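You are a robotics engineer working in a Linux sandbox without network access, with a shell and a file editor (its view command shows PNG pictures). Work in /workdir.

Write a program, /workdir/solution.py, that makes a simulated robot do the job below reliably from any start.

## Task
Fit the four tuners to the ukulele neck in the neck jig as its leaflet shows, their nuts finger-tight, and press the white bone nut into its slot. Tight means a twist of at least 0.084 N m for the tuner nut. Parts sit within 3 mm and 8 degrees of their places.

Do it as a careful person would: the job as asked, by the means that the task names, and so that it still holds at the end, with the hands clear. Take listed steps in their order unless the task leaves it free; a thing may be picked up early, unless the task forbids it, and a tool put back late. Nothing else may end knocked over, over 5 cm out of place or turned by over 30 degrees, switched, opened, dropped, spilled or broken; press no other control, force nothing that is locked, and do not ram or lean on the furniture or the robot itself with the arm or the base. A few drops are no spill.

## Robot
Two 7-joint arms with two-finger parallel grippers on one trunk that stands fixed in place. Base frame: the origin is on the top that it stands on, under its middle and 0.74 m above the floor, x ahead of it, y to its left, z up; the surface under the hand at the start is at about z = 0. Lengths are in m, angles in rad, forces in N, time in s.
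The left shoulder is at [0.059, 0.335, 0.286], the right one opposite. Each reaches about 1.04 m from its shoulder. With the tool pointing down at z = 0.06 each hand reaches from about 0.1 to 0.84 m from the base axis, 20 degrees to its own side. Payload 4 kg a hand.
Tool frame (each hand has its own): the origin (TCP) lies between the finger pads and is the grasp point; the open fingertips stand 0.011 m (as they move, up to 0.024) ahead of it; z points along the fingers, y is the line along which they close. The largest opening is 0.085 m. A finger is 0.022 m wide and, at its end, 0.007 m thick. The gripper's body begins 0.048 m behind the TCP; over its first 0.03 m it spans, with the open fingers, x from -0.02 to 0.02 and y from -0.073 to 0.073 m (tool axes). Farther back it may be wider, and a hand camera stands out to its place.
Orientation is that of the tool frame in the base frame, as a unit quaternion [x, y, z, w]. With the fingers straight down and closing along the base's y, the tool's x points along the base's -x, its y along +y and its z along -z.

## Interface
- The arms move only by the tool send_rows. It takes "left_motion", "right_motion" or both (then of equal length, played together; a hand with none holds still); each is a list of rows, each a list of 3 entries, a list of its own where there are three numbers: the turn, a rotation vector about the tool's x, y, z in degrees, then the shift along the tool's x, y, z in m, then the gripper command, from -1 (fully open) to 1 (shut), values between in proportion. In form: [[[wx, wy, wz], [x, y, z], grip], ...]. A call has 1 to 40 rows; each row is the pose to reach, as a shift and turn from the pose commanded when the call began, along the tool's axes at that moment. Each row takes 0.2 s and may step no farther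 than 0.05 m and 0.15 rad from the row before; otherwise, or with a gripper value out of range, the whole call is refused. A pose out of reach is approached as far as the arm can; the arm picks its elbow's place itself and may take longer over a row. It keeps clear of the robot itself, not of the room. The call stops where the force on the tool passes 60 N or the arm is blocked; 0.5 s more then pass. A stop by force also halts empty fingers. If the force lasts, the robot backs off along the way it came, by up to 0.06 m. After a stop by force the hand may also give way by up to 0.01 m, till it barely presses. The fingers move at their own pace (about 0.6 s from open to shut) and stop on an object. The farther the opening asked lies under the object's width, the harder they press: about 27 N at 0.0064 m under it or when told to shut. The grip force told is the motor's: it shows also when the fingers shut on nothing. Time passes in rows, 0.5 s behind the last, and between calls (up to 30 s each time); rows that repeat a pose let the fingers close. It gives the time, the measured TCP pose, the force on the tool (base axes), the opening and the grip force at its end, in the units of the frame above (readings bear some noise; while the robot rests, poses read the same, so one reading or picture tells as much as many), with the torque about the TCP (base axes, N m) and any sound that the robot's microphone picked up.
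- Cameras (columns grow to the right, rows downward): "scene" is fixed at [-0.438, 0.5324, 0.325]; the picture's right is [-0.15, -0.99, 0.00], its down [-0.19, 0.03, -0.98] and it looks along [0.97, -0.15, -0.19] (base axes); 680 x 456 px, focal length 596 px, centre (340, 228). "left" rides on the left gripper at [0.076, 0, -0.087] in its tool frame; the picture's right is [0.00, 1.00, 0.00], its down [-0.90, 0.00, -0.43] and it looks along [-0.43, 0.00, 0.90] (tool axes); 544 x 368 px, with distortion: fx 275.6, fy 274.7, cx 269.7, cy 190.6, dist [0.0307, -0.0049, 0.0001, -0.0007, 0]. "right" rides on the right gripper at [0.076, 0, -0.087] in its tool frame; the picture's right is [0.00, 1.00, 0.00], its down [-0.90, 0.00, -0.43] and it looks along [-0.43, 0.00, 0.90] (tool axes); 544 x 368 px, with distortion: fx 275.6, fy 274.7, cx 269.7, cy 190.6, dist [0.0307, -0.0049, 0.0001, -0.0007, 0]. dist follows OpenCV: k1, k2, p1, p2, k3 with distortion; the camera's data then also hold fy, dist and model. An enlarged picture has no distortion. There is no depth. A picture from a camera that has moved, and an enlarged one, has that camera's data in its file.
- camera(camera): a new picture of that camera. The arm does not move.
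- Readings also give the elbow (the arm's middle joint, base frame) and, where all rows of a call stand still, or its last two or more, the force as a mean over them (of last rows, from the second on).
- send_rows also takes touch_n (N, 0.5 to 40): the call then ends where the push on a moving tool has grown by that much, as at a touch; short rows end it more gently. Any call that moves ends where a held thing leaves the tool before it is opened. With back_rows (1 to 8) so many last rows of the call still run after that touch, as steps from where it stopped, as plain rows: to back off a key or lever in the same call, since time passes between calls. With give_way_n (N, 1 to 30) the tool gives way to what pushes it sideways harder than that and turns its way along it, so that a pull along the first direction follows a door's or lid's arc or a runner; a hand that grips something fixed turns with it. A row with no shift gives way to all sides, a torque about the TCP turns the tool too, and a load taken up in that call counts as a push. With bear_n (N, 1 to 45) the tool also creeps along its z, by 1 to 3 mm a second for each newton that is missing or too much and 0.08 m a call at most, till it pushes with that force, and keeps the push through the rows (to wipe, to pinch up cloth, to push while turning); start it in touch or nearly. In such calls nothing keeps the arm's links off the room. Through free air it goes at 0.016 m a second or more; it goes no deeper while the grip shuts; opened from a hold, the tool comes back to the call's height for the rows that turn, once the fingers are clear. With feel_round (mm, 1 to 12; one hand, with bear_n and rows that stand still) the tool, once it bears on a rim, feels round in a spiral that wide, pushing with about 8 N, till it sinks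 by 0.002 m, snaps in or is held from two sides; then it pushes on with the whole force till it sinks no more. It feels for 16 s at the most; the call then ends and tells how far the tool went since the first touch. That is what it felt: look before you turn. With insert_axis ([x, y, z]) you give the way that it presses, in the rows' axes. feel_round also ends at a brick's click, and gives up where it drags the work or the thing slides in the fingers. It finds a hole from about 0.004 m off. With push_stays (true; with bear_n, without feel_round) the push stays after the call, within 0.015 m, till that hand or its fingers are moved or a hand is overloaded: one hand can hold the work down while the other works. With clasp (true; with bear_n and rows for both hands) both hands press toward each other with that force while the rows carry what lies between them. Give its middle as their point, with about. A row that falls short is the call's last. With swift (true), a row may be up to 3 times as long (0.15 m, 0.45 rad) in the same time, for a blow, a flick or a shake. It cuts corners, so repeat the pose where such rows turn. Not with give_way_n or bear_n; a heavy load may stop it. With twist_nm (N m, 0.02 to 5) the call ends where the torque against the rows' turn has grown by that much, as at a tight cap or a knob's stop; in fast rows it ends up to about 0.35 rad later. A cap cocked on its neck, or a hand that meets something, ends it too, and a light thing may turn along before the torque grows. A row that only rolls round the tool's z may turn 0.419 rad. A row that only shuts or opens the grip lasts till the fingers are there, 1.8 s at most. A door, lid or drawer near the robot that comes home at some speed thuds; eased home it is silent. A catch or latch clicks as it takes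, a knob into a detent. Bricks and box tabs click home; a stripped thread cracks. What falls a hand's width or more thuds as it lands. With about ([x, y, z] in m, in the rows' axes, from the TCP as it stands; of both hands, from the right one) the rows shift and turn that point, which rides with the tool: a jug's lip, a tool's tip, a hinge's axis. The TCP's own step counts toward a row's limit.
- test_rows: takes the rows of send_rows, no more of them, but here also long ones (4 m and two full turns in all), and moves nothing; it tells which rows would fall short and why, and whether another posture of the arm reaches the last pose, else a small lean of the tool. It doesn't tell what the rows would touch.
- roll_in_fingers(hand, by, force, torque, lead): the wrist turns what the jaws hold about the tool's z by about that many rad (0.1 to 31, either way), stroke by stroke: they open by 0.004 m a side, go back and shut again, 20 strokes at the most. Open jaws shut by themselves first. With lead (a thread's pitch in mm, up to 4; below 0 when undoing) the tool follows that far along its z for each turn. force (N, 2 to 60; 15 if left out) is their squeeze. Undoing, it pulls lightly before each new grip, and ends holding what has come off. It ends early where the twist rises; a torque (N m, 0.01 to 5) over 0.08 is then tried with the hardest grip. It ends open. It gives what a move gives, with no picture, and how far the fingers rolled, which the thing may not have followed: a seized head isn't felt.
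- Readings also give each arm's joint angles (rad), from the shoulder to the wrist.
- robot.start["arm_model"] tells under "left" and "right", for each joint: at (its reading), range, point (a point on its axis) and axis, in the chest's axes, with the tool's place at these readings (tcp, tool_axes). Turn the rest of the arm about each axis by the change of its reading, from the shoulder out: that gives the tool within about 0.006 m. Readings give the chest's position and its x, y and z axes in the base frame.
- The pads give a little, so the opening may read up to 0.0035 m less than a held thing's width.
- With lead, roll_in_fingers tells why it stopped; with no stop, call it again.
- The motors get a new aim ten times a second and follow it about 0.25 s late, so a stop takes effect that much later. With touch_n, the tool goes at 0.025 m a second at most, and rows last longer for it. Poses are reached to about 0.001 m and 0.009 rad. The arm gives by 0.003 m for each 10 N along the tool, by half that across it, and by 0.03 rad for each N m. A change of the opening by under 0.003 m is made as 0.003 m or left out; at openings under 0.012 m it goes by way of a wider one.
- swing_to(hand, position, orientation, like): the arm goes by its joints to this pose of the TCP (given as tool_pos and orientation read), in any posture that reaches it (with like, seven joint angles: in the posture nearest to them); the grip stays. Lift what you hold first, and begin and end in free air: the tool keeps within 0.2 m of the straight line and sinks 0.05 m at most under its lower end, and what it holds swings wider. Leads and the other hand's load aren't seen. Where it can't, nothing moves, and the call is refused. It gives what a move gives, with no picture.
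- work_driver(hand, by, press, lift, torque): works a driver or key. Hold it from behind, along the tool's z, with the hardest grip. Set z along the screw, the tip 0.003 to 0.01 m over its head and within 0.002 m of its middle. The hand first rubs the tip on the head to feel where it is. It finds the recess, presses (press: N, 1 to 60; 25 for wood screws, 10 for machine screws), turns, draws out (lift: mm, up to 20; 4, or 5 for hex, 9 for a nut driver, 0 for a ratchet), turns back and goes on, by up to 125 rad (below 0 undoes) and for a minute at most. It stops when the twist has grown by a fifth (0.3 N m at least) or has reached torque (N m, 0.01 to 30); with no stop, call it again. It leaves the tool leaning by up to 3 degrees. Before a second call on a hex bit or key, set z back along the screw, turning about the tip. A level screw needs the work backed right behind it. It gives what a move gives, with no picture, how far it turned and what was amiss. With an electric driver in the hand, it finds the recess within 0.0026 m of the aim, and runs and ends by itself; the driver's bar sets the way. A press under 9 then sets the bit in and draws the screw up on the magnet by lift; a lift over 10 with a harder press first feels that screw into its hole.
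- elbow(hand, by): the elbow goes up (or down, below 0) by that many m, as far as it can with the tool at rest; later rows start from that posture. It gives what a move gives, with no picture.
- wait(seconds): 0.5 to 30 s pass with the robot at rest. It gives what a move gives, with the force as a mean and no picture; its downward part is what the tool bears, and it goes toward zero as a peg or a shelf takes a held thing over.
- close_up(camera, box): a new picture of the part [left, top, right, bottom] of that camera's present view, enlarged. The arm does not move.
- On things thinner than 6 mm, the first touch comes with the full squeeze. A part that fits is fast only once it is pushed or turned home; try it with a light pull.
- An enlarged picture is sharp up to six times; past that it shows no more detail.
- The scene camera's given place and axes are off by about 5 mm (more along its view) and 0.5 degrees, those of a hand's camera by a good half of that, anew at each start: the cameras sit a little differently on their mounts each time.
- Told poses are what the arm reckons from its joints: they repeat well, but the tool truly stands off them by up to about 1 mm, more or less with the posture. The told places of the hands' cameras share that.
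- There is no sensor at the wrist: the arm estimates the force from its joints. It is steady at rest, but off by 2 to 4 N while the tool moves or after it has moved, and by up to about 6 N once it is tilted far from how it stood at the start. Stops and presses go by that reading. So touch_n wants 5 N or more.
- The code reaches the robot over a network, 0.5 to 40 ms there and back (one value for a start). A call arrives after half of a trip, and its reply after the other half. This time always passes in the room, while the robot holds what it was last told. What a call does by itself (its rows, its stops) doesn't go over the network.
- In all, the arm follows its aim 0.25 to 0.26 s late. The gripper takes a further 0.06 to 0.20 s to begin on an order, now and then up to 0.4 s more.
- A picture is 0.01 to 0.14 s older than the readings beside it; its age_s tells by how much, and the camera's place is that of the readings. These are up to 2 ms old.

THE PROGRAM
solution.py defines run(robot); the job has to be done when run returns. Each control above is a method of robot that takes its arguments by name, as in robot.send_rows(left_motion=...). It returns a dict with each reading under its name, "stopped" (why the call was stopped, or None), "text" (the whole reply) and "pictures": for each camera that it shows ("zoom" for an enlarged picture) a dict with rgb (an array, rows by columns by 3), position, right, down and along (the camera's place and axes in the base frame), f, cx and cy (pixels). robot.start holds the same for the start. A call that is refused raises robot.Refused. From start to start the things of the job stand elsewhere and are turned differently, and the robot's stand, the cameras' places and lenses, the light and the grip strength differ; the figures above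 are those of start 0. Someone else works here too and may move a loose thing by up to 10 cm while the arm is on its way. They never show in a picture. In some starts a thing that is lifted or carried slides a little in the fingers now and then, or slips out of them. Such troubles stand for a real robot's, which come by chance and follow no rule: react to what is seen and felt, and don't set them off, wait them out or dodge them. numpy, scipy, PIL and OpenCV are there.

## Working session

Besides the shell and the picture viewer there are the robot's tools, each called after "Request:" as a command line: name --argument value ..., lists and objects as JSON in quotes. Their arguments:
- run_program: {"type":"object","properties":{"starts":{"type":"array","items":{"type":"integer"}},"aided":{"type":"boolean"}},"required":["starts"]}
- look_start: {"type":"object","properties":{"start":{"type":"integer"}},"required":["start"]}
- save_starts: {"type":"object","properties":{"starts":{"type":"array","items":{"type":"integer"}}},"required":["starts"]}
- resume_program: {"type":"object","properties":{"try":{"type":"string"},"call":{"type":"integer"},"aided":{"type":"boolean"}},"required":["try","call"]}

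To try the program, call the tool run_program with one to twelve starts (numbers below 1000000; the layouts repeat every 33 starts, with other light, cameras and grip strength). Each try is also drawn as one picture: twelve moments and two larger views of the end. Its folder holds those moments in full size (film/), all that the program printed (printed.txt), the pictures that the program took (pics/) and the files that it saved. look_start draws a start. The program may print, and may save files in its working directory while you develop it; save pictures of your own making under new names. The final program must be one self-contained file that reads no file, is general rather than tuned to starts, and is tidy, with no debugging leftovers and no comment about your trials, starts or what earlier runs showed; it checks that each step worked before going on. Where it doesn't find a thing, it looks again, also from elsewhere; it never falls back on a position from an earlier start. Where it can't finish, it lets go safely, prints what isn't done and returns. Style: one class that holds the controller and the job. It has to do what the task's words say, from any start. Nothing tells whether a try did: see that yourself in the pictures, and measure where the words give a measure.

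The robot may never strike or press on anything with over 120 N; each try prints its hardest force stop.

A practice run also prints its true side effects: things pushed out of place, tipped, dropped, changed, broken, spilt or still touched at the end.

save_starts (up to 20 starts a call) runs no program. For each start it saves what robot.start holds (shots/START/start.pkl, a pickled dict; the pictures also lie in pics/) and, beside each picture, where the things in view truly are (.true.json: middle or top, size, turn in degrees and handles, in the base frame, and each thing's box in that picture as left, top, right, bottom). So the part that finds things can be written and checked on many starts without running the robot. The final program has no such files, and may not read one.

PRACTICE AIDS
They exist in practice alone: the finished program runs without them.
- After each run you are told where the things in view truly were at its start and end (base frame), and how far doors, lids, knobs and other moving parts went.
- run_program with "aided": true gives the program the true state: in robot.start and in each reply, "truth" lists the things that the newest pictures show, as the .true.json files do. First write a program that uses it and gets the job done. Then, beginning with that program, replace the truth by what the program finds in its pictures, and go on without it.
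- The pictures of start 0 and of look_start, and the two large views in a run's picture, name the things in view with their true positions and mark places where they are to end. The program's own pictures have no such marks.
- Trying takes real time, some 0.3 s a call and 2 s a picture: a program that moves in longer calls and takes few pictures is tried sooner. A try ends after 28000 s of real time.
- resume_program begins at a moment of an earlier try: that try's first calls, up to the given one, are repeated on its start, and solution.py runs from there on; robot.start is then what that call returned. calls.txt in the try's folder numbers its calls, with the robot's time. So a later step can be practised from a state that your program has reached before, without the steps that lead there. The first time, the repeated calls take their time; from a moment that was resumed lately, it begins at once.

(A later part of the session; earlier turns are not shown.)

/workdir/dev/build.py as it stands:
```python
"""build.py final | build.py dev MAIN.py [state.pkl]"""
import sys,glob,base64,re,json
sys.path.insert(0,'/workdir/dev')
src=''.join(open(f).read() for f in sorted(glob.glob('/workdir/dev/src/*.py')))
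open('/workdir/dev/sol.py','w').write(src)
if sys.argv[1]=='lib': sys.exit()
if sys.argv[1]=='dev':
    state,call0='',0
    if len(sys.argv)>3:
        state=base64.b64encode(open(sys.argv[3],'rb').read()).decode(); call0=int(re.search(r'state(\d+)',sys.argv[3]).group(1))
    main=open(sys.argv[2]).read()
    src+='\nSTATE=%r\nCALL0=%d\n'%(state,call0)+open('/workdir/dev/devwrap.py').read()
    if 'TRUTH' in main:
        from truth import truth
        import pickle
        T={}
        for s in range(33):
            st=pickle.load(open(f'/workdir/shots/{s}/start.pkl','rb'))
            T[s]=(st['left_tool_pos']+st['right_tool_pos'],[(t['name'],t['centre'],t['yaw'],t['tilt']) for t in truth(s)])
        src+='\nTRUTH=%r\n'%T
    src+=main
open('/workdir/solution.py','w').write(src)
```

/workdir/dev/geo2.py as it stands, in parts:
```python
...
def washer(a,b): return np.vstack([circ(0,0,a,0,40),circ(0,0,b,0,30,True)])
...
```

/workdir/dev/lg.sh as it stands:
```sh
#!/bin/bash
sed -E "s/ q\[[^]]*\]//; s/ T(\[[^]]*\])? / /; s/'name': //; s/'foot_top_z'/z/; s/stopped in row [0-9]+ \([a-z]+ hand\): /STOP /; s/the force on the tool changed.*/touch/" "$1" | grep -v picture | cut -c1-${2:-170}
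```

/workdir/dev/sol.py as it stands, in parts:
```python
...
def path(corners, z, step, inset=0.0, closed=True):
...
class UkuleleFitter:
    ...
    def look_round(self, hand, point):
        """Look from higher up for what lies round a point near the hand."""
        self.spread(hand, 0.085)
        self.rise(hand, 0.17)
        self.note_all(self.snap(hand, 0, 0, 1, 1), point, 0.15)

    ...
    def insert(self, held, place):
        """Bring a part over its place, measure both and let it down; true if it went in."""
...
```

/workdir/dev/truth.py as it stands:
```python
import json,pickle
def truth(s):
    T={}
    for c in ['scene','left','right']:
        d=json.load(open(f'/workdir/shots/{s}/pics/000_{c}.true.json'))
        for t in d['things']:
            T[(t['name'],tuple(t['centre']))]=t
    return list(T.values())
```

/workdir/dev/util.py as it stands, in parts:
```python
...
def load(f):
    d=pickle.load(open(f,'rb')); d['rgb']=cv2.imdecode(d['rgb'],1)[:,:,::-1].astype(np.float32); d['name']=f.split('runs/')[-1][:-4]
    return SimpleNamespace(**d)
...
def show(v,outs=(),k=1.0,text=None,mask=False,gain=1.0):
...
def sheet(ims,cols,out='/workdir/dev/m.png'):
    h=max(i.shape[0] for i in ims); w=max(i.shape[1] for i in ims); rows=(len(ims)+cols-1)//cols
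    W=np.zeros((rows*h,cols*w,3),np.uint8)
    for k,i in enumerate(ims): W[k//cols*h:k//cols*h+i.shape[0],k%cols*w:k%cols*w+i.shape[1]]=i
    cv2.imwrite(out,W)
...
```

```bash
cd /workdir && for f in runs/0{04,05,06,07,08,09,10,11,12,13,14}_*/log.txt; do n=$(grep -c "^grasped True" $f); m=$(grep -c "left the tool" $f); echo "$f grasps $n lost $m"; done; dev/lg.sh runs/014_start5/log.txt 190 | sed -n '/== state/,$p' | grep -v "^known" | head -150
```

```text
runs/004_*/log.txt grasps  lost 
runs/005_*/log.txt grasps  lost 
runs/006_*/log.txt grasps  lost 
runs/007_start0/log.txt grasps 0 lost 0
runs/007_start24/log.txt grasps 0 lost 0
runs/007_start5/log.txt grasps 0 lost 0
runs/007_start6/log.txt grasps 0 lost 0
runs/008_start1/log.txt grasps 0 lost 0
runs/008_start10/log.txt grasps 0 lost 0
runs/008_start14/log.txt grasps 0 lost 0
runs/008_start23/log.txt grasps 0 lost 0
runs/008_start24/log.txt grasps 0 lost 0
runs/008_start28/log.txt grasps 0 lost 0
runs/008_start5/log.txt grasps 0 lost 0
runs/008_start9/log.txt grasps 0 lost 0
runs/009_start0/log.txt grasps 4 lost 0
runs/009_start28/log.txt grasps 4 lost 0
runs/009_start6/log.txt grasps 4 lost 0
runs/010_start0/log.txt grasps 5 lost 1
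runs/010_start28/log.txt grasps 5 lost 0
runs/010_start5/log.txt grasps 5 lost 1
runs/010_start6/log.txt grasps 5 lost 0
runs/011_start28/log.txt grasps 2 lost 0
runs/012_start1/log.txt grasps 8 lost 0
runs/012_start28/log.txt grasps 8 lost 0
runs/012_start5/log.txt grasps 8 lost 1
runs/013_start1/log.txt grasps 0 lost 0
runs/014_start0/log.txt grasps 9 lost 1
runs/014_start23/log.txt grasps 6 lost 1
runs/014_start5/log.txt grasps 10 lost 3
runs/014_start6/log.txt grasps 6 lost 0
== state 36 before tuner (-24, -20)
#37 t99.2 send_ l n1  p[0.1713, -0.2208, 0.2926] F[0.3, -0.4, -0.1] w0.0699 f0 
#38 t101.3 swing l n0  p[0.1579, -0.137, 0.0913] F[-0.3, -0.7, 2.6] w0.0699 f0 
   truth {'ukulele tuner', 'centre': [0.157, -0.151, 0.021], 'yaw': -173.0, 'tilt': 0, z: [0.0, 0.042]} rel tcp [13.6346  2.1882 70.3435]
pinpoint tuner True [ 0.1578 -0.1377  0.      4.8171] [ 0.1569 -0.1382 -0.      4.8278]
grasp left tuner [ 0.1569 -0.1382  0.028 ] z axis [ 0.  0. -1.] 
#40 t102.8 send_ l n1  p[0.1571, -0.1381, 0.0871] F[-0.3, 0.7, 2.1] w0.0312 f0 
#41 t106.3 send_ l n15 {'touch_n': 7.0} p[0.1569, -0.1383, 0.0277] F[-1.1, -1.1, 1.9] w0.0312 f0 
#42 t107.4 send_ l n1  p[0.1569, -0.1383, 0.0278] F[-0.9, -1.0, 2.2] w0.0220 f38 
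#43 t108.9 send_ l n5  p[0.157, -0.1386, 0.0921] F[-0.2, -1.0, -1.7] w0.0220 f38 
grasped True
#44 t111.7 swing l n0  p[0.181, -0.0624, 0.0918] F[0.3, 0.3, 0.7] w0.0000 f29 stopped (left hand): the held thing left the tool; the commanded pose is now the measured one
#45 t114.3 swing l n0  p[0.1604, 0.0052, 0.1015] F[-0.5, -1.1, -0.4] w0.0000 f29 
#46 t115.2 swing l n0  p[0.1908, 0.0161, 0.1015] F[-2.3, -0.6, -0.6] w0.0000 f29 
#47 t116.0 swing l n0  p[0.1896, 0.0169, 0.0917] F[-0.1, -0.7, 1.3] w0.0000 f29 
PUT BACK tuner [ 0.181  -0.0624  0.0918]
#48 t117.1 send_ l n1  p[0.1902, 0.0164, 0.0917] F[-1.5, 0.2, 1.2] w0.0300 f0 
#49 t118.4 swing l n0  p[0.1812, -0.0626, 0.0914] F[-0.3, 0.8, 0.0] w0.0300 f0 
#50 t119.6 send_ l n3  p[0.1808, -0.062, 0.1703] F[-1.0, 1.7, -0.9] w0.0851 f0 
LOOKED ROUND [('tuner', 0.94, [0.077, 0.122]), ('neck', 0.97, [0.319, 0.092]), ('tuner', 0.82, [0.307, -0.057]), ('washer', 1.0, [0.252, -0.128]), ('nut', 0.96, [0.309, -0.119]), ('nut', 0.9
#52 t121.9 send_ l n1  p[0.1809, -0.062, 0.1701] F[-1.1, 1.6, -0.7] w0.0705 f0 
#53 t125.3 swing l n0  p[0.1832, -0.2489, 0.0914] F[0.3, 1.2, 1.8] w0.0705 f0 
   truth {'ukulele tuner', 'centre': [0.175, -0.258, 0.021], 'yaw': 133.0, 'tilt': 0, z: [0.0, 0.042]} rel tcp [-11.9772   0.4676  70.4453]
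pinpoint tuner True [ 0.1832 -0.2482  0.      3.9794] [ 0.1829 -0.2488  0.      3.9335]
grasp left tuner [ 0.1829 -0.2488  0.028 ] z axis [ 0.  0. -1.] 
#55 t126.8 send_ l n1  p[0.183, -0.2487, 0.0875] F[-0.4, -0.7, 1.1] w0.0312 f0 
#56 t130.3 send_ l n15 {'touch_n': 7.0} p[0.183, -0.2484, 0.0279] F[-0.1, -1.2, 2.8] w0.0312 f0 
#57 t131.4 send_ l n1  p[0.183, -0.2484, 0.028] F[-0.1, -1.1, 3.2] w0.0220 f38 
#58 t132.9 send_ l n5  p[0.1829, -0.249, 0.0923] F[-1.2, -0.5, -2.1] w0.0220 f37 
grasped True
#59 t136.8 swing l n0  p[0.1922, -0.2131, 0.0927] F[-0.9, 1.7, 0.2] w0.0000 f28 stopped (left hand): the held thing left the tool; the commanded pose is now the measured one
#60 t139.5 swing l n0  p[0.1384, -0.0005, 0.1025] F[-0.9, -0.9, -0.1] w0.0000 f28 
#61 t150.1 swing l n0  p[0.1898, 0.0167, 0.1017] F[-0.1, -2.1, 1.2] w0.0000 f28 
#62 t150.9 swing l n0  p[0.1892, 0.0167, 0.0918] F[-0.6, -0.7, 1.9] w0.0000 f28 
PUT BACK tuner [ 0.1922 -0.2131  0.0927]
#63 t152.1 send_ l n1  p[0.1892, 0.0167, 0.0918] F[-0.6, -0.6, 1.7] w0.0300 f0 
#64 t154.8 swing l n0  p[0.1922, -0.2126, 0.0916] F[0.3, -0.3, 0.5] w0.0300 f0 
#65 t156.4 send_ l n3  p[0.1921, -0.2124, 0.1706] F[0.7, -2.0, -1.6] w0.0851 f0 
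   truth {'ukulele tuner', 'centre': [0.181, -0.221, 0.021], 'yaw': 103.0, 'tilt': 0, z: [0.0, 0.042]} rel tcp [ 10.8008  -8.3008 149.6388]
LOOKED ROUND [('tuner', 0.94, [0.077, 0.122]), ('neck', 0.97, [0.319, 0.092]), ('tuner', 0.82, [0.307, -0.057]), ('nut', 0.96, [0.346, -0.138]), ('bone nut', 0.92, [-0.049, -0.109]), ('nut',
#67 t158.3 send_ l n1  p[0.1921, -0.2124, 0.1703] F[0.7, -2.0, -1.6] w0.0705 f0 
#68 t160.8 swing l n0  p[0.1277, 0.0174, 0.3601] F[-0.6, -2.4, -0.4] w0.0705 f0 
#69 t161.6 swing l n0  p[0.135, 0.019, 0.3606] F[-1.8, -1.9, -0.3] w0.0705 f0 
#70 t171.8 swing l n0  p[0.1921, -0.2165, 0.092] F[-0.3, -0.4, 1.6] w0.0705 f0 
   truth {'ukulele tuner', 'centre': [0.181, -0.221, 0.021], 'yaw': 103.0, 'tilt': 0, z: [0.0, 0.042]} rel tcp [-11.7906   2.1074  71.    ]
pinpoint tuner True [ 0.1922 -0.2167  0.      3.351 ] [ 0.1925 -0.2167  0.      3.3847]
grasp left tuner [ 0.1925 -0.2167  0.028 ] z axis [ 0.  0. -1.] 
#72 t173.3 send_ l n1  p[0.1923, -0.2168, 0.0869] F[1.3, 0.5, 0.6] w0.0312 f0 
#73 t176.9 send_ l n15 {'touch_n': 7.0} p[0.1925, -0.2171, 0.0279] F[-0.7, -0.7, 2.7] w0.0312 f0 
#74 t178.0 send_ l n1  p[0.1925, -0.217, 0.0279] F[-0.9, -0.3, 2.7] w0.0220 f38 
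#75 t179.5 send_ l n5  p[0.1925, -0.2164, 0.0919] F[-0.8, -0.1, 0.1] w0.0220 f38 
grasped True
#76 t190.3 swing l n0  p[0.1898, 0.0169, 0.0918] F[-0.6, -1.4, -0.1] w0.0220 f38 
#77 t191.2 send_ l n2  p[0.1901, 0.0168, 0.0556] F[0.1, -1.2, 1.1] w0.0220 f38 
   truth {'ukulele tuner', 'centre': [0.202, 0.016, 0.049], 'yaw': -90.0, 'tilt': 1, z: [0.028, 0.07]} rel tcp [-11.9147  -0.7498   6.5793]
held tuner 0.83 [-1.5688 -0.     -0.0141  0.      0.132   0.    ]
mark 0.83 [ 0.0551 -0.0387 -0.0819  0.0649]
#79 t192.1 send_ l n1  p[0.1893, 0.0172, 0.0467] F[-0.5, -1.6, 0.9] w0.0220 f38 
#80 t193.3 send_ l n5 {'touch_n': 7.0} p[0.1892, 0.0169, 0.0431] F[-0.4, -0.9, 1.9] w0.0220 f38 STOP touch
short tuner [0.5717 0.1142 3.3226]
#81 t202.1 send_ l n4 {'bear_n': 8, 'feel_round': 3} p[0.1897, 0.0158, 0.0402] F[1.0, 0.1, 2.5] w0.0220 f38 the left tool went since the first touch: [0.0004, -0.0006, -0.0029] / STOP it san
felt [ 1.0717 -0.9858  0.4226]
#82 t203.0 send_ l n1  p[0.1897, 0.0158, 0.0401] F[1.1, -0.5, 1.2] w0.0300 f0 
#83 t204.1 send_ l n2  p[0.1898, 0.0161, 0.092] F[0.6, 0.1, -1.2] w0.0300 f0 
   truth {'ukulele tuner', 'centre': [0.202, 0.016, 0.033], 'yaw': -90.0, 'tilt': 0, z: [0.012, 0.054]} rel tcp [-12.1974  -1.2107  58.9882]
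shows [(0.81, np.float64(0.4)), (0.86, np.float64(0.9))]
== state 84 before tuner (-24, 20)
#85 t205.3 send_ r n1  p[0.3289, -0.5983, 0.4697] F[1.3, 2.2, -0.4] w0.0705 f0 
#86 t209.7 swing l n0  p[0.3892, 0.1405, 0.4709] F[-2.1, -1.2, -0.4] w0.0300 f0 
#87 t211.8 swing r n0  p[0.3113, -0.527, 0.3601] F[0.1, 0.7, -0.4] w0.0705 f0 
#88 t217.9 swing r n0  p[0.0717, -0.0103, 0.3599] F[0.7, 0.7, 0.4] w0.0705 f0 
#89 t220.7 swing r n0  p[0.0767, 0.1214, 0.0918] F[0.7, 0.2, 0.0] w0.0705 f0 
   truth {'ukulele tuner', 'centre': [0.065, 0.12, 0.021], 'yaw': 89.0, 'tilt': 0, z: [0.0, 0.042]} rel tcp [-11.8416   1.1168  70.7815]
pinpoint tuner True [0.077  0.1216 0.     3.1416] [0.0769 0.1199 0.     3.1462]
grasp right tuner [0.0769 0.1199 0.028 ] z axis [ 0.  0. -1.] 
#91 t222.1 send_ r n1  p[0.0771, 0.1197, 0.0868] F[0.6, 0.6, 0.2] w0.0312 f0 
#92 t225.6 send_ r n15 {'touch_n': 7.0} p[0.077, 0.1197, 0.028] F[0.6, 0.9, 1.0] w0.0312 f0 
#93 t226.8 send_ r n1  p[0.0771, 0.1196, 0.0279] F[1.9, 0.8, -0.9] w0.0220 f37 
#94 t228.3 send_ r n5  p[0.0768, 0.1197, 0.0923] F[0.2, 0.5, -0.7] w0.0220 f37 
grasped True
#95 t229.8 swing r n0  p[0.1411, 0.0375, 0.092] F[0.1, -0.2, -0.2] w0.0000 f26 stopped (right hand): the held thing left the tool; the commanded pose is now the measured one
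#96 t230.8 swing r n0  p[0.1416, -0.0007, 0.1019] F[0.1, -0.2, 0.5] w0.0000 f27 
#97 t231.6 swing r n0  p[0.1458, -0.0011, 0.102] F[0.0, -0.3, -0.2] w0.0000 f27 
#98 t232.4 swing r n0  p[0.1508, 0.0162, 0.0915] F[1.0, -0.2, 0.4] w0.0000 f27 
PUT BACK tuner [0.1411 0.0375 0.092 ]
#99 t233.5 send_ r n1  p[0.1508, 0.016, 0.0918] F[0.8, -0.5, -0.4] w0.0300 f0 
#100 t234.5 swing r n0  p[0.1414, 0.0376, 0.0919] F[1.0, 0.6, 1.4] w0.0300 f0 
#101 t235.7 send_ r n3  p[0.1411, 0.0375, 0.1707] F[1.6, 0.6, 0.3] w0.0851 f0 
LOOKED ROUND [('neck', 0.97, [0.319, 0.092]), ('tuner', 0.82, [0.307, -0.057]), ('nut', 0.96, [0.346, -0.138]), ('bone nut', 0.92, [-0.049, -0.109]), ('nut', 0.96, [0.393, -0.185]), ('washer
#103 t237.6 send_ r n1  p[0.141, 0.0375, 0.1698] F[0.9, 0.4, -0.1] w0.0705 f0 
#104 t245.8 swing r n0  p[0.3068, -0.0567, 0.0922] F[0.7, 1.8, -0.5] w0.0705 f0 
pinpoint tuner False [ 0.3065 -0.0568  0.      5.236 ] [ 0.3065 -0.0568  0.      5.236 ]
#106 t247.1 send_ r n3  p[0.306, -0.0567, 0.1704] F[1.9, 1.7, 0.0] w0.0851 f0 
LOOKED ROUND [('neck', 0.97, [0.319, 0.092]), ('bone nut', 0.92, [-0.049, -0.109]), ('washer', 1.0, [0.255, -0.208]), ('washer', 1.0, [0.252, -0.128]), ('nut', 0.93, [0.341, -0.237]), ('wash
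#108 t249.4 send_ r n1  p[0.3063, -0.0566, 0.1699] F[2.0, 2.1, -0.1] w0.0705 f0 
#109 t250.8 swing r n0  p[0.2593, -0.0124, 0.0919] F[0.3, -0.8, 0.4] w0.0705 f0 
   truth {'ukulele tuner', 'centre': [0.266, -0.022, 0.021], 'yaw': -144.0, 'tilt': 0, z: [0.0, 0.042]} rel tcp [-11.4701   1.0546  70.9308]
pinpoint tuner True [ 0.2597 -0.0124  0.      5.236 ] [ 0.2605 -0.0136  0.      5.325 ]
grasp right tuner [ 0.2605 -0.0136  0.028 ] z axis [ 0.  0. -1.] 
#111 t252.3 send_ r n1  p[0.2605, -0.0135, 0.0867] F[1.4, 0.7, 1.2] w0.0312 f0 
#112 t255.8 send_ r n15 {'touch_n': 7.0} p[0.2601, -0.014, 0.0293] F[-0.2, -0.8, 4.1] w0.0315 f1 
#113 t256.9 send_ r n1  p[0.2608, -0.0132, 0.0289] F[0.9, -0.4, 2.8] w0.0220 f38 
#114 t258.5 send_ r n5  p[0.2612, -0.0138, 0.0918] F[0.1, 0.3, -0.8] w0.0220 f38 
grasped True
#115 t266.2 swing r n0  p[0.1509, 0.0159, 0.0926] F[0.4, 0.9, -0.1] w0.0220 f38 
#116 t267.1 send_ r n2  p[0.1498, 0.0183, 0.0642] F[-0.6, -0.1, 17.4] w0.0220 f38 
   truth {'ukulele tuner', 'centre': [0.138, 0.019, 0.057], 'yaw': 90.0, 'tilt': 4, z: [0.034, 0.079]} rel tcp [-11.8387  -0.7423   7.132 ]
held tuner 0.84 [ 0.7619  0.     -0.0055 -0.      0.0682 -0.    ]
mark 0.68 [-0.1415  0.0374 -0.0709 -0.4722]
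#118 t268.1 send_ r n2  p[0.1492, 0.0172, 0.0611] F[-4.7, -3.8, 51.3] w0.0224 f38 
#119 t269.2 send_ r n12 {'touch_n': 7.0} p[0.1494, 0.017, 0.0613] F[0.8, -0.6, 3.9] w0.0224 f38 STOP touch
short tuner [-0.1671  0.9366 20.4892]
#120 t286.2 send_ r n4 {'bear_n': 8, 'feel_round': 3} p[0.1516, 0.0194, 0.0617] F[-4.4, 0.3, 7.2] w0.0224 f38 the right tool went since the first touch: [0.0022, 0.0024, 0.0003]
felt [ 2.0329  3.3366 20.8892]
#121 t286.9 send_ r n1  p[0.1531, 0.0181, 0.0635] F[1.7, 0.0, 0.1] w0.0224 f38 
#122 t287.6 send_ r n1  p[0.1498, 0.0172, 0.0616] F[0.9, 0.6, 10.1] w0.0224 f38 
   truth {'ukulele tuner', 'centre': [0.136, 0.018, 0.054], 'yaw': 90.0, 'tilt': 10, z: [0.029, 0.079]} rel tcp [-13.8437  -0.8125   7.5187]
held tuner 0.49 [-1.4798  0.      0.0008 -0.      0.2042 -0.    ]
mark 0.72 [-0.035   0.0945 -0.0023 -1.6706]
#124 t288.6 send_ r n2  p[0.1512, 0.0173, 0.0615] F[-0.4, -3.9, 43.1] w0.0224 f37 
#125 t289.7 send_ r n12 {'touch_n': 7.0} p[0.1518, 0.0156, 0.0615] F[1.0, -1.0, 2.4] w0.0224 f38 STOP touch
short tuner [ 0.6703 -0.5461 20.6201]
#126 t306.6 send_ r n4 {'bear_n': 8, 'feel_round': 3} p[0.1535, 0.0152, 0.0619] F[1.0, 2.8, 6.9] w0.0224 f38 the right tool went since the first touch: [0.0013, -0.0004, 0.0003]
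felt [ 2.3703 -0.9461 21.0201]
#127 t307.3 send_ r n1  p[0.1545, 0.0126, 0.0624] F[-0.3, 0.4, -1.3] w0.0224 f38 
PUT BACK tuner None
#128 t308.0 send_ r n1  p[0.1543, 0.0126, 0.0932] F[0.7, 0.7, -0.9] w0.0224 f37 
#129 t315.7 swing r n0  p[0.2601, -0.0136, 0.0925] F[-0.6, -0.9, -0.6] w0.0224 f38 
#130 t319.9 send_ r n17 {'touch_n': 5} p[0.2599, -0.014, 0.0291] F[0.6, -0.5, 0.5] w0.0220 f38 STOP touch
#131 t320.8 send_ r n1  p[0.2604, -0.0132, 0.0289] F[0.1, 0.6, 0.2] w0.0300 f0 
#132 t321.7 send_ r n2  p[0.2605, -0.0142, 0.0922] F[1.4, -0.6, 0.1] w0.0300 f0 
#133 t322.8 send_ r n1  p[0.2606, -0.0139, 0.092] F[1.1, -0.3, -0.2] w0.0699 f0 
#134 t323.6 swing r n0  p[0.2605, -0.0138, 0.0918] F[1.2, -0.4, -0.5] w0.0699 f0 
   truth {'ukulele tuner', 'centre': [0.265, -0.021, 0.021], 'yaw': -146.0, 'tilt': 0, z: [0.0, 0.042]} rel tcp [-8.5446 -0.5653 70.7912]
pinpoint tuner True [ 0.2605 -0.0136  0.      5.325 ] [ 0.2598 -0.0118  0.      5.3045]
grasp right tuner [ 0.2598 -0.0118  0.028 ] z axis [ 0.  0. -1.] 
#136 t325.1 send_ r n1  p[0.2599, -0.0122, 0.087] F[1.3, 0.2, 1.9] w0.0308 f0 
#137 t328.6 send_ r n15 {'touch_n': 7.0} p[0.2599, -0.0121, 0.0293] F[0.2, -0.2, 6.1] w0.0312 f1 
#138 t329.7 send_ r n1  p[0.2595, -0.0124, 0.0294] F[-1.3, -1.4, 3.7] w0.0220 f37 
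#139 t331.2 send_ r n5  p[0.2598, -0.0119, 0.0923] F[1.9, 1.4, -2.0] w0.0220 f38 
grasped True
#140 t339.0 swing r n0  p[0.1504, 0.0156, 0.0918] F[0.4, -0.5, 0.2] w0.0220 f38 
#141 t339.9 send_ r n2  p[0.1487, 0.017, 0.0651] F[-2.6, -2.7, 19.2] w0.0220 f38 
   truth {'ukulele tuner', 'centre': [0.137, 0.017, 0.055], 'yaw': 90.0, 'tilt': 8, z: [0.031, 0.079]} rel tcp [-11.7603   0.0469  10.0296]
   truth {'ukulele tuner', 'centre': [0.159, -0.002, 0.027], 'yaw': 118.0, 'tilt': 88, z: [0.015, 0.039]} rel tcp [10.1471 18.9591 38.1613]
held tuner 0.51 [ 0.4631  0.      0.0152 -0.      0.3152 -0.    ]
mark 0.73 [-0.1171 -0.0262 -0.0124 -1.8969]
#143 t340.9 send_ r n2  p[0.1491, 0.0176, 0.0514] F[-1.8, -2.9, 21.7] w0.0220 f38 
#144 t341.5 send_ r n7 {'touch_n': 7.0} p[0.15, 0.0165, 0.0511] F[0.1, 0.3, 0.5] w0.0220 f38 STOP touch
short tuner [0.6594 0.4711 9.7097]grep: runs/004_*/log.txt: No such file or directory
grep: runs/004_*/log.txt: No such file or directory
grep: runs/005_*/log.txt: No such file or directory
grep: runs/005_*/log.txt: No such file or directory
grep: runs/006_*/log.txt: No such file or directory
grep: runs/006_*/log.txt: No such file or directory
```

```bash
cd /workdir && for s in 0 6; do grep -E "^pinpoint washer|picture v.*washer|truth.*washer" runs/014_start$s/log.txt | sed -E "s/'name': 'brass tuner washer', //; s/rel tcp.*//; s/.*picture //" | awk '/^v/{last=$0; next} /truth/{t=$0; next} {print last, $0, t}' | sed -E 's/_pinpoint_washer pinpoint washer//; s/\[[^]]*\] \[/[/' | cut -c1-200; done; python3 - <<'EOF'
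import sys; sys.path.insert(0,'dev')
from util import *
fs=sorted(glob.glob('runs/014_start6/v*washer.pkl'))[:12]+sorted(glob.glob('runs/014_start0/v*washer.pkl'))[:12]
sheet([show(load(f),k=0.55) for f in fs],6)
EOF
```

```text
v0120 True [ 0.5729  0.2897  0.014   0.     -0.0045 -0.0094]    truth {'centre': [0.573, 0.29, 0.015], 'yaw': -135.0, 'tilt': 0, 'foot_top_z': [0.014, 0.016]} 
v0126 True [ 0.5731  0.2896  0.014   0.     -0.044  -0.1504]    truth {'centre': [0.573, 0.29, 0.015], 'yaw': -135.0, 'tilt': 0, 'foot_top_z': [0.014, 0.016]} 
v0145 True [ 0.4883  0.2046  0.014   0.      0.0083 -0.0717]    truth {'centre': [0.522, 0.228, 0.015], 'yaw': -132.0, 'tilt': 0, 'foot_top_z': [0.014, 0.016]} 
v0163 True [ 0.5229  0.2275  0.014   0.      0.0856 -0.1337]    truth {'centre': [0.553, 0.258, 0.013], 'yaw': -125.0, 'tilt': 54, 'foot_top_z': [0.004, 0.021]} 
v0181 True [ 0.5542  0.2562  0.0124  0.     -0.4364  0.8272]    truth {'centre': [0.553, 0.258, 0.013], 'yaw': -125.0, 'tilt': 54, 'foot_top_z': [0.004, 0.021]} 
v0187 True [ 0.5542  0.2577  0.0123  0.     -0.3791  0.824 ]    truth {'centre': [0.553, 0.258, 0.013], 'yaw': -125.0, 'tilt': 54, 'foot_top_z': [0.004, 0.021]} 
v0125 False [ 0.4104 -0.1361  0.0066  0.     -0.9387  0.2659]    truth {'centre': [0.409, -0.137, 0.013], 'yaw': -76.0, 'tilt': 56, 'foot_top_z': [0.004, 0.022]} 
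v0133 True [ 0.4002 -0.2206  0.014   0.     -0.0175  0.0164]    truth {'centre': [0.397, -0.181, 0.015], 'yaw': -86.0, 'tilt': 0, 'foot_top_z': [0.014, 0.016]} 
v0151 True [ 0.4011 -0.1815  0.0084  0.     -0.2355 -0.1956]    truth {'centre': [0.397, -0.181, 0.015], 'yaw': -86.0, 'tilt': 0, 'foot_top_z': [0.014, 0.016]} 
v0157 False [ 0.4028 -0.1819  0.0114  0.     -0.106   0.7275]    truth {'centre': [0.397, -0.181, 0.015], 'yaw': -86.0, 'tilt': 0, 'foot_top_z': [0.014, 0.016]} 
v0166 True [ 0.4045 -0.2734  0.006   0.      0.0031 -0.0097]    truth {'centre': [0.405, -0.272, 0.007], 'yaw': -94.0, 'tilt': 0, 'foot_top_z': [0.006, 0.008]} 
v0177 True [ 0.406  -0.2739  0.006   0.     -0.0444  0.0212]    truth {'centre': [0.407, -0.272, 0.007], 'yaw': -95.0, 'tilt': 0, 'foot_top_z': [0.006, 0.008]} 
v0188 True [ 0.4034 -0.2735  0.006   0.      0.0158  0.0206]    truth {'centre': [0.404, -0.272, 0.007], 'yaw': -95.0, 'tilt': 0, 'foot_top_z': [0.006, 0.008]} 
v0199 True [ 0.4026 -0.2704  0.      0.     -0.0568 -0.0667]    truth {'centre': [0.403, -0.272, 0.007], 'yaw': -95.0, 'tilt': 0, 'foot_top_z': [0.006, 0.008]} 
v0208 True [ 0.4023 -0.2735  0.006   0.      0.0258 -0.0399]    truth {'centre': [0.403, -0.272, 0.007], 'yaw': -95.0, 'tilt': 0, 'foot_top_z': [0.006, 0.008]} 
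v0219 True [ 0.4032 -0.2736  0.0061  0.      0.8544  0.0773]    truth {'centre': [0.404, -0.272, 0.007], 'yaw': -95.0, 'tilt': 0, 'foot_top_z': [0.006, 0.008]} 
v0230 True [ 0.4036 -0.2731  0.006   0.      0.0404 -0.0138]    truth {'centre': [0.404, -0.272, 0.007], 'yaw': -95.0, 'tilt': 0, 'foot_top_z': [0.006, 0.008]} 
```

View /workdir/dev/m.png

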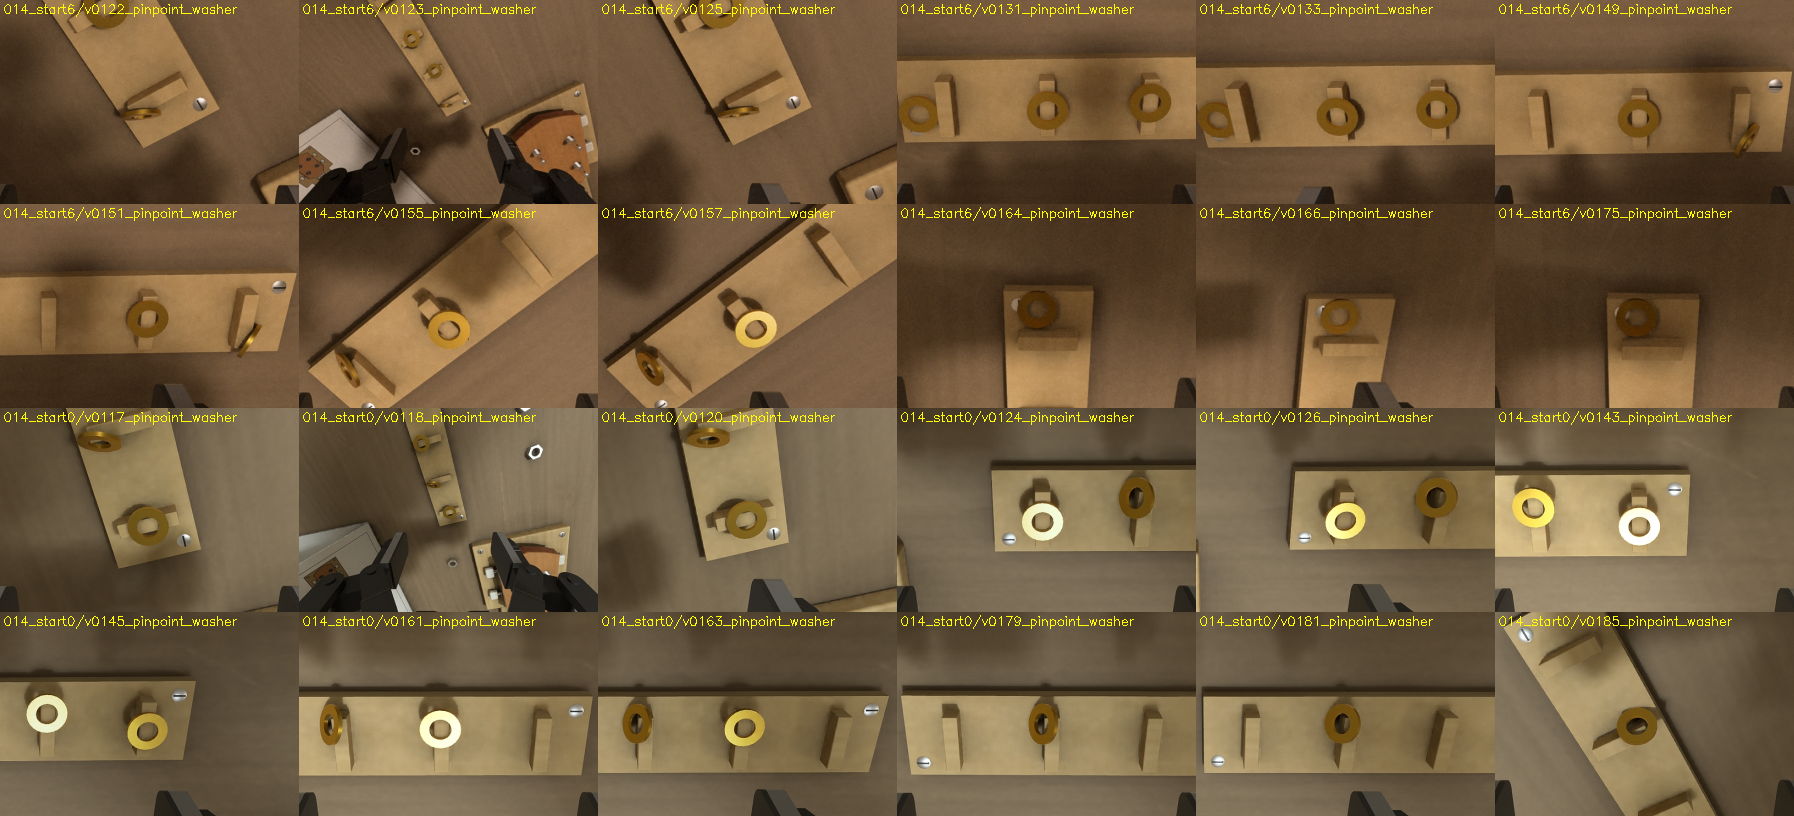

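```bash
cd /workdir && ls runs/014_start5/*.pkl | xargs -n1 basename | tr '\n' ' '; python3 - <<'EOF'
import sys; sys.path.insert(0,'dev')
from util import *
fs=sorted(glob.glob('runs/014_start5/v*look_round.pkl'))[:5]+['runs/014_start5/v0142_insert.pkl']
sheet([show(load(f),k=1.1,gain=1.4) for f in fs],3)
for f in fs:
    v=load(f); print(f,[(t['centre'],t['tilt'],t['yaw'],t['foot_top_z']) for t in v.truth if t['name']=='ukulele tuner'])
EOF
```

```text
state0036.pkl state0084.pkl state0208.pkl v0006_find_jig.pkl v0011_calibrate.pkl v0013_calibrate.pkl v0015_calibrate.pkl v0021_calibrate.pkl v0025_calibrate.pkl v0027_calibrate.pkl v0029_look_further.pkl v0030_look_further.pkl v0032_look_further.pkl v0033_look_further.pkl v0035_look_further.pkl v0036_look_further.pkl v0039_pinpoint.pkl v0051_look_round.pkl v0054_pinpoint.pkl v0066_look_round.pkl v0071_pinpoint.pkl v0078_insert.pkl v0084_shows.pkl v0090_pinpoint.pkl v0102_look_round.pkl v0105_pinpoint.pkl v0107_look_round.pkl v0110_pinpoint.pkl v0117_insert.pkl v0123_insert.pkl v0135_pinpoint.pkl v0142_insert.pkl v0149_insert.pkl v0162_pinpoint.pkl v0169_insert.pkl v0174_shows.pkl v0187_pinpoint.pkl v0194_insert.pkl v0199_shows.pkl runs/014_start5/v0051_look_round.pkl [([0.145, -0.061, 0.022], 90, -126.0, [0.0, 0.044]), ([0.313, -0.068, 0.021], 0, -144.0, [0.0, 0.042]), ([0.065, 0.12, 0.021], 0, 89.0, [0.0, 0.042]), ([0.175, -0.258, 0.021], 0, 133.0, [0.0, 0.042])]
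runs/014_start5/v0066_look_round.pkl [([0.145, -0.061, 0.022], 90, -126.0, [0.0, 0.044]), ([0.313, -0.068, 0.021], 0, -144.0, [0.0, 0.042]), ([0.065, 0.12, 0.021], 0, 89.0, [0.0, 0.042]), ([0.181, -0.221, 0.021], 0, 103.0, [0.0, 0.042])]
runs/014_start5/v0102_look_round.pkl [([0.145, -0.061, 0.022], 90, -126.0, [0.0, 0.044]), ([0.313, -0.068, 0.021], 0, -144.0, [0.0, 0.042]), ([0.157, -0.012, 0.027], 90, -116.0, [0.016, 0.038]), ([0.202, 0.016, 0.033], 0, -90.0, [0.012, 0.054])]
runs/014_start5/v0107_look_round.pkl [([0.145, -0.061, 0.022], 90, -126.0, [0.0, 0.044]), ([0.266, -0.022, 0.021], 0, -144.0, [0.0, 0.042]), ([0.157, -0.012, 0.027], 90, -116.0, [0.016, 0.038]), ([0.202, 0.016, 0.033], 0, -90.0, [0.012, 0.054])]
runs/014_start5/v0142_insert.pkl [([0.145, -0.061, 0.022], 90, -126.0, [0.0, 0.044]), ([0.137, 0.017, 0.055], 8, 90.0, [0.031, 0.079]), ([0.159, -0.002, 0.027], 88, 118.0, [0.015, 0.039]), ([0.202, 0.016, 0.033], 0, -90.0, [0.012, 0.054])]
```

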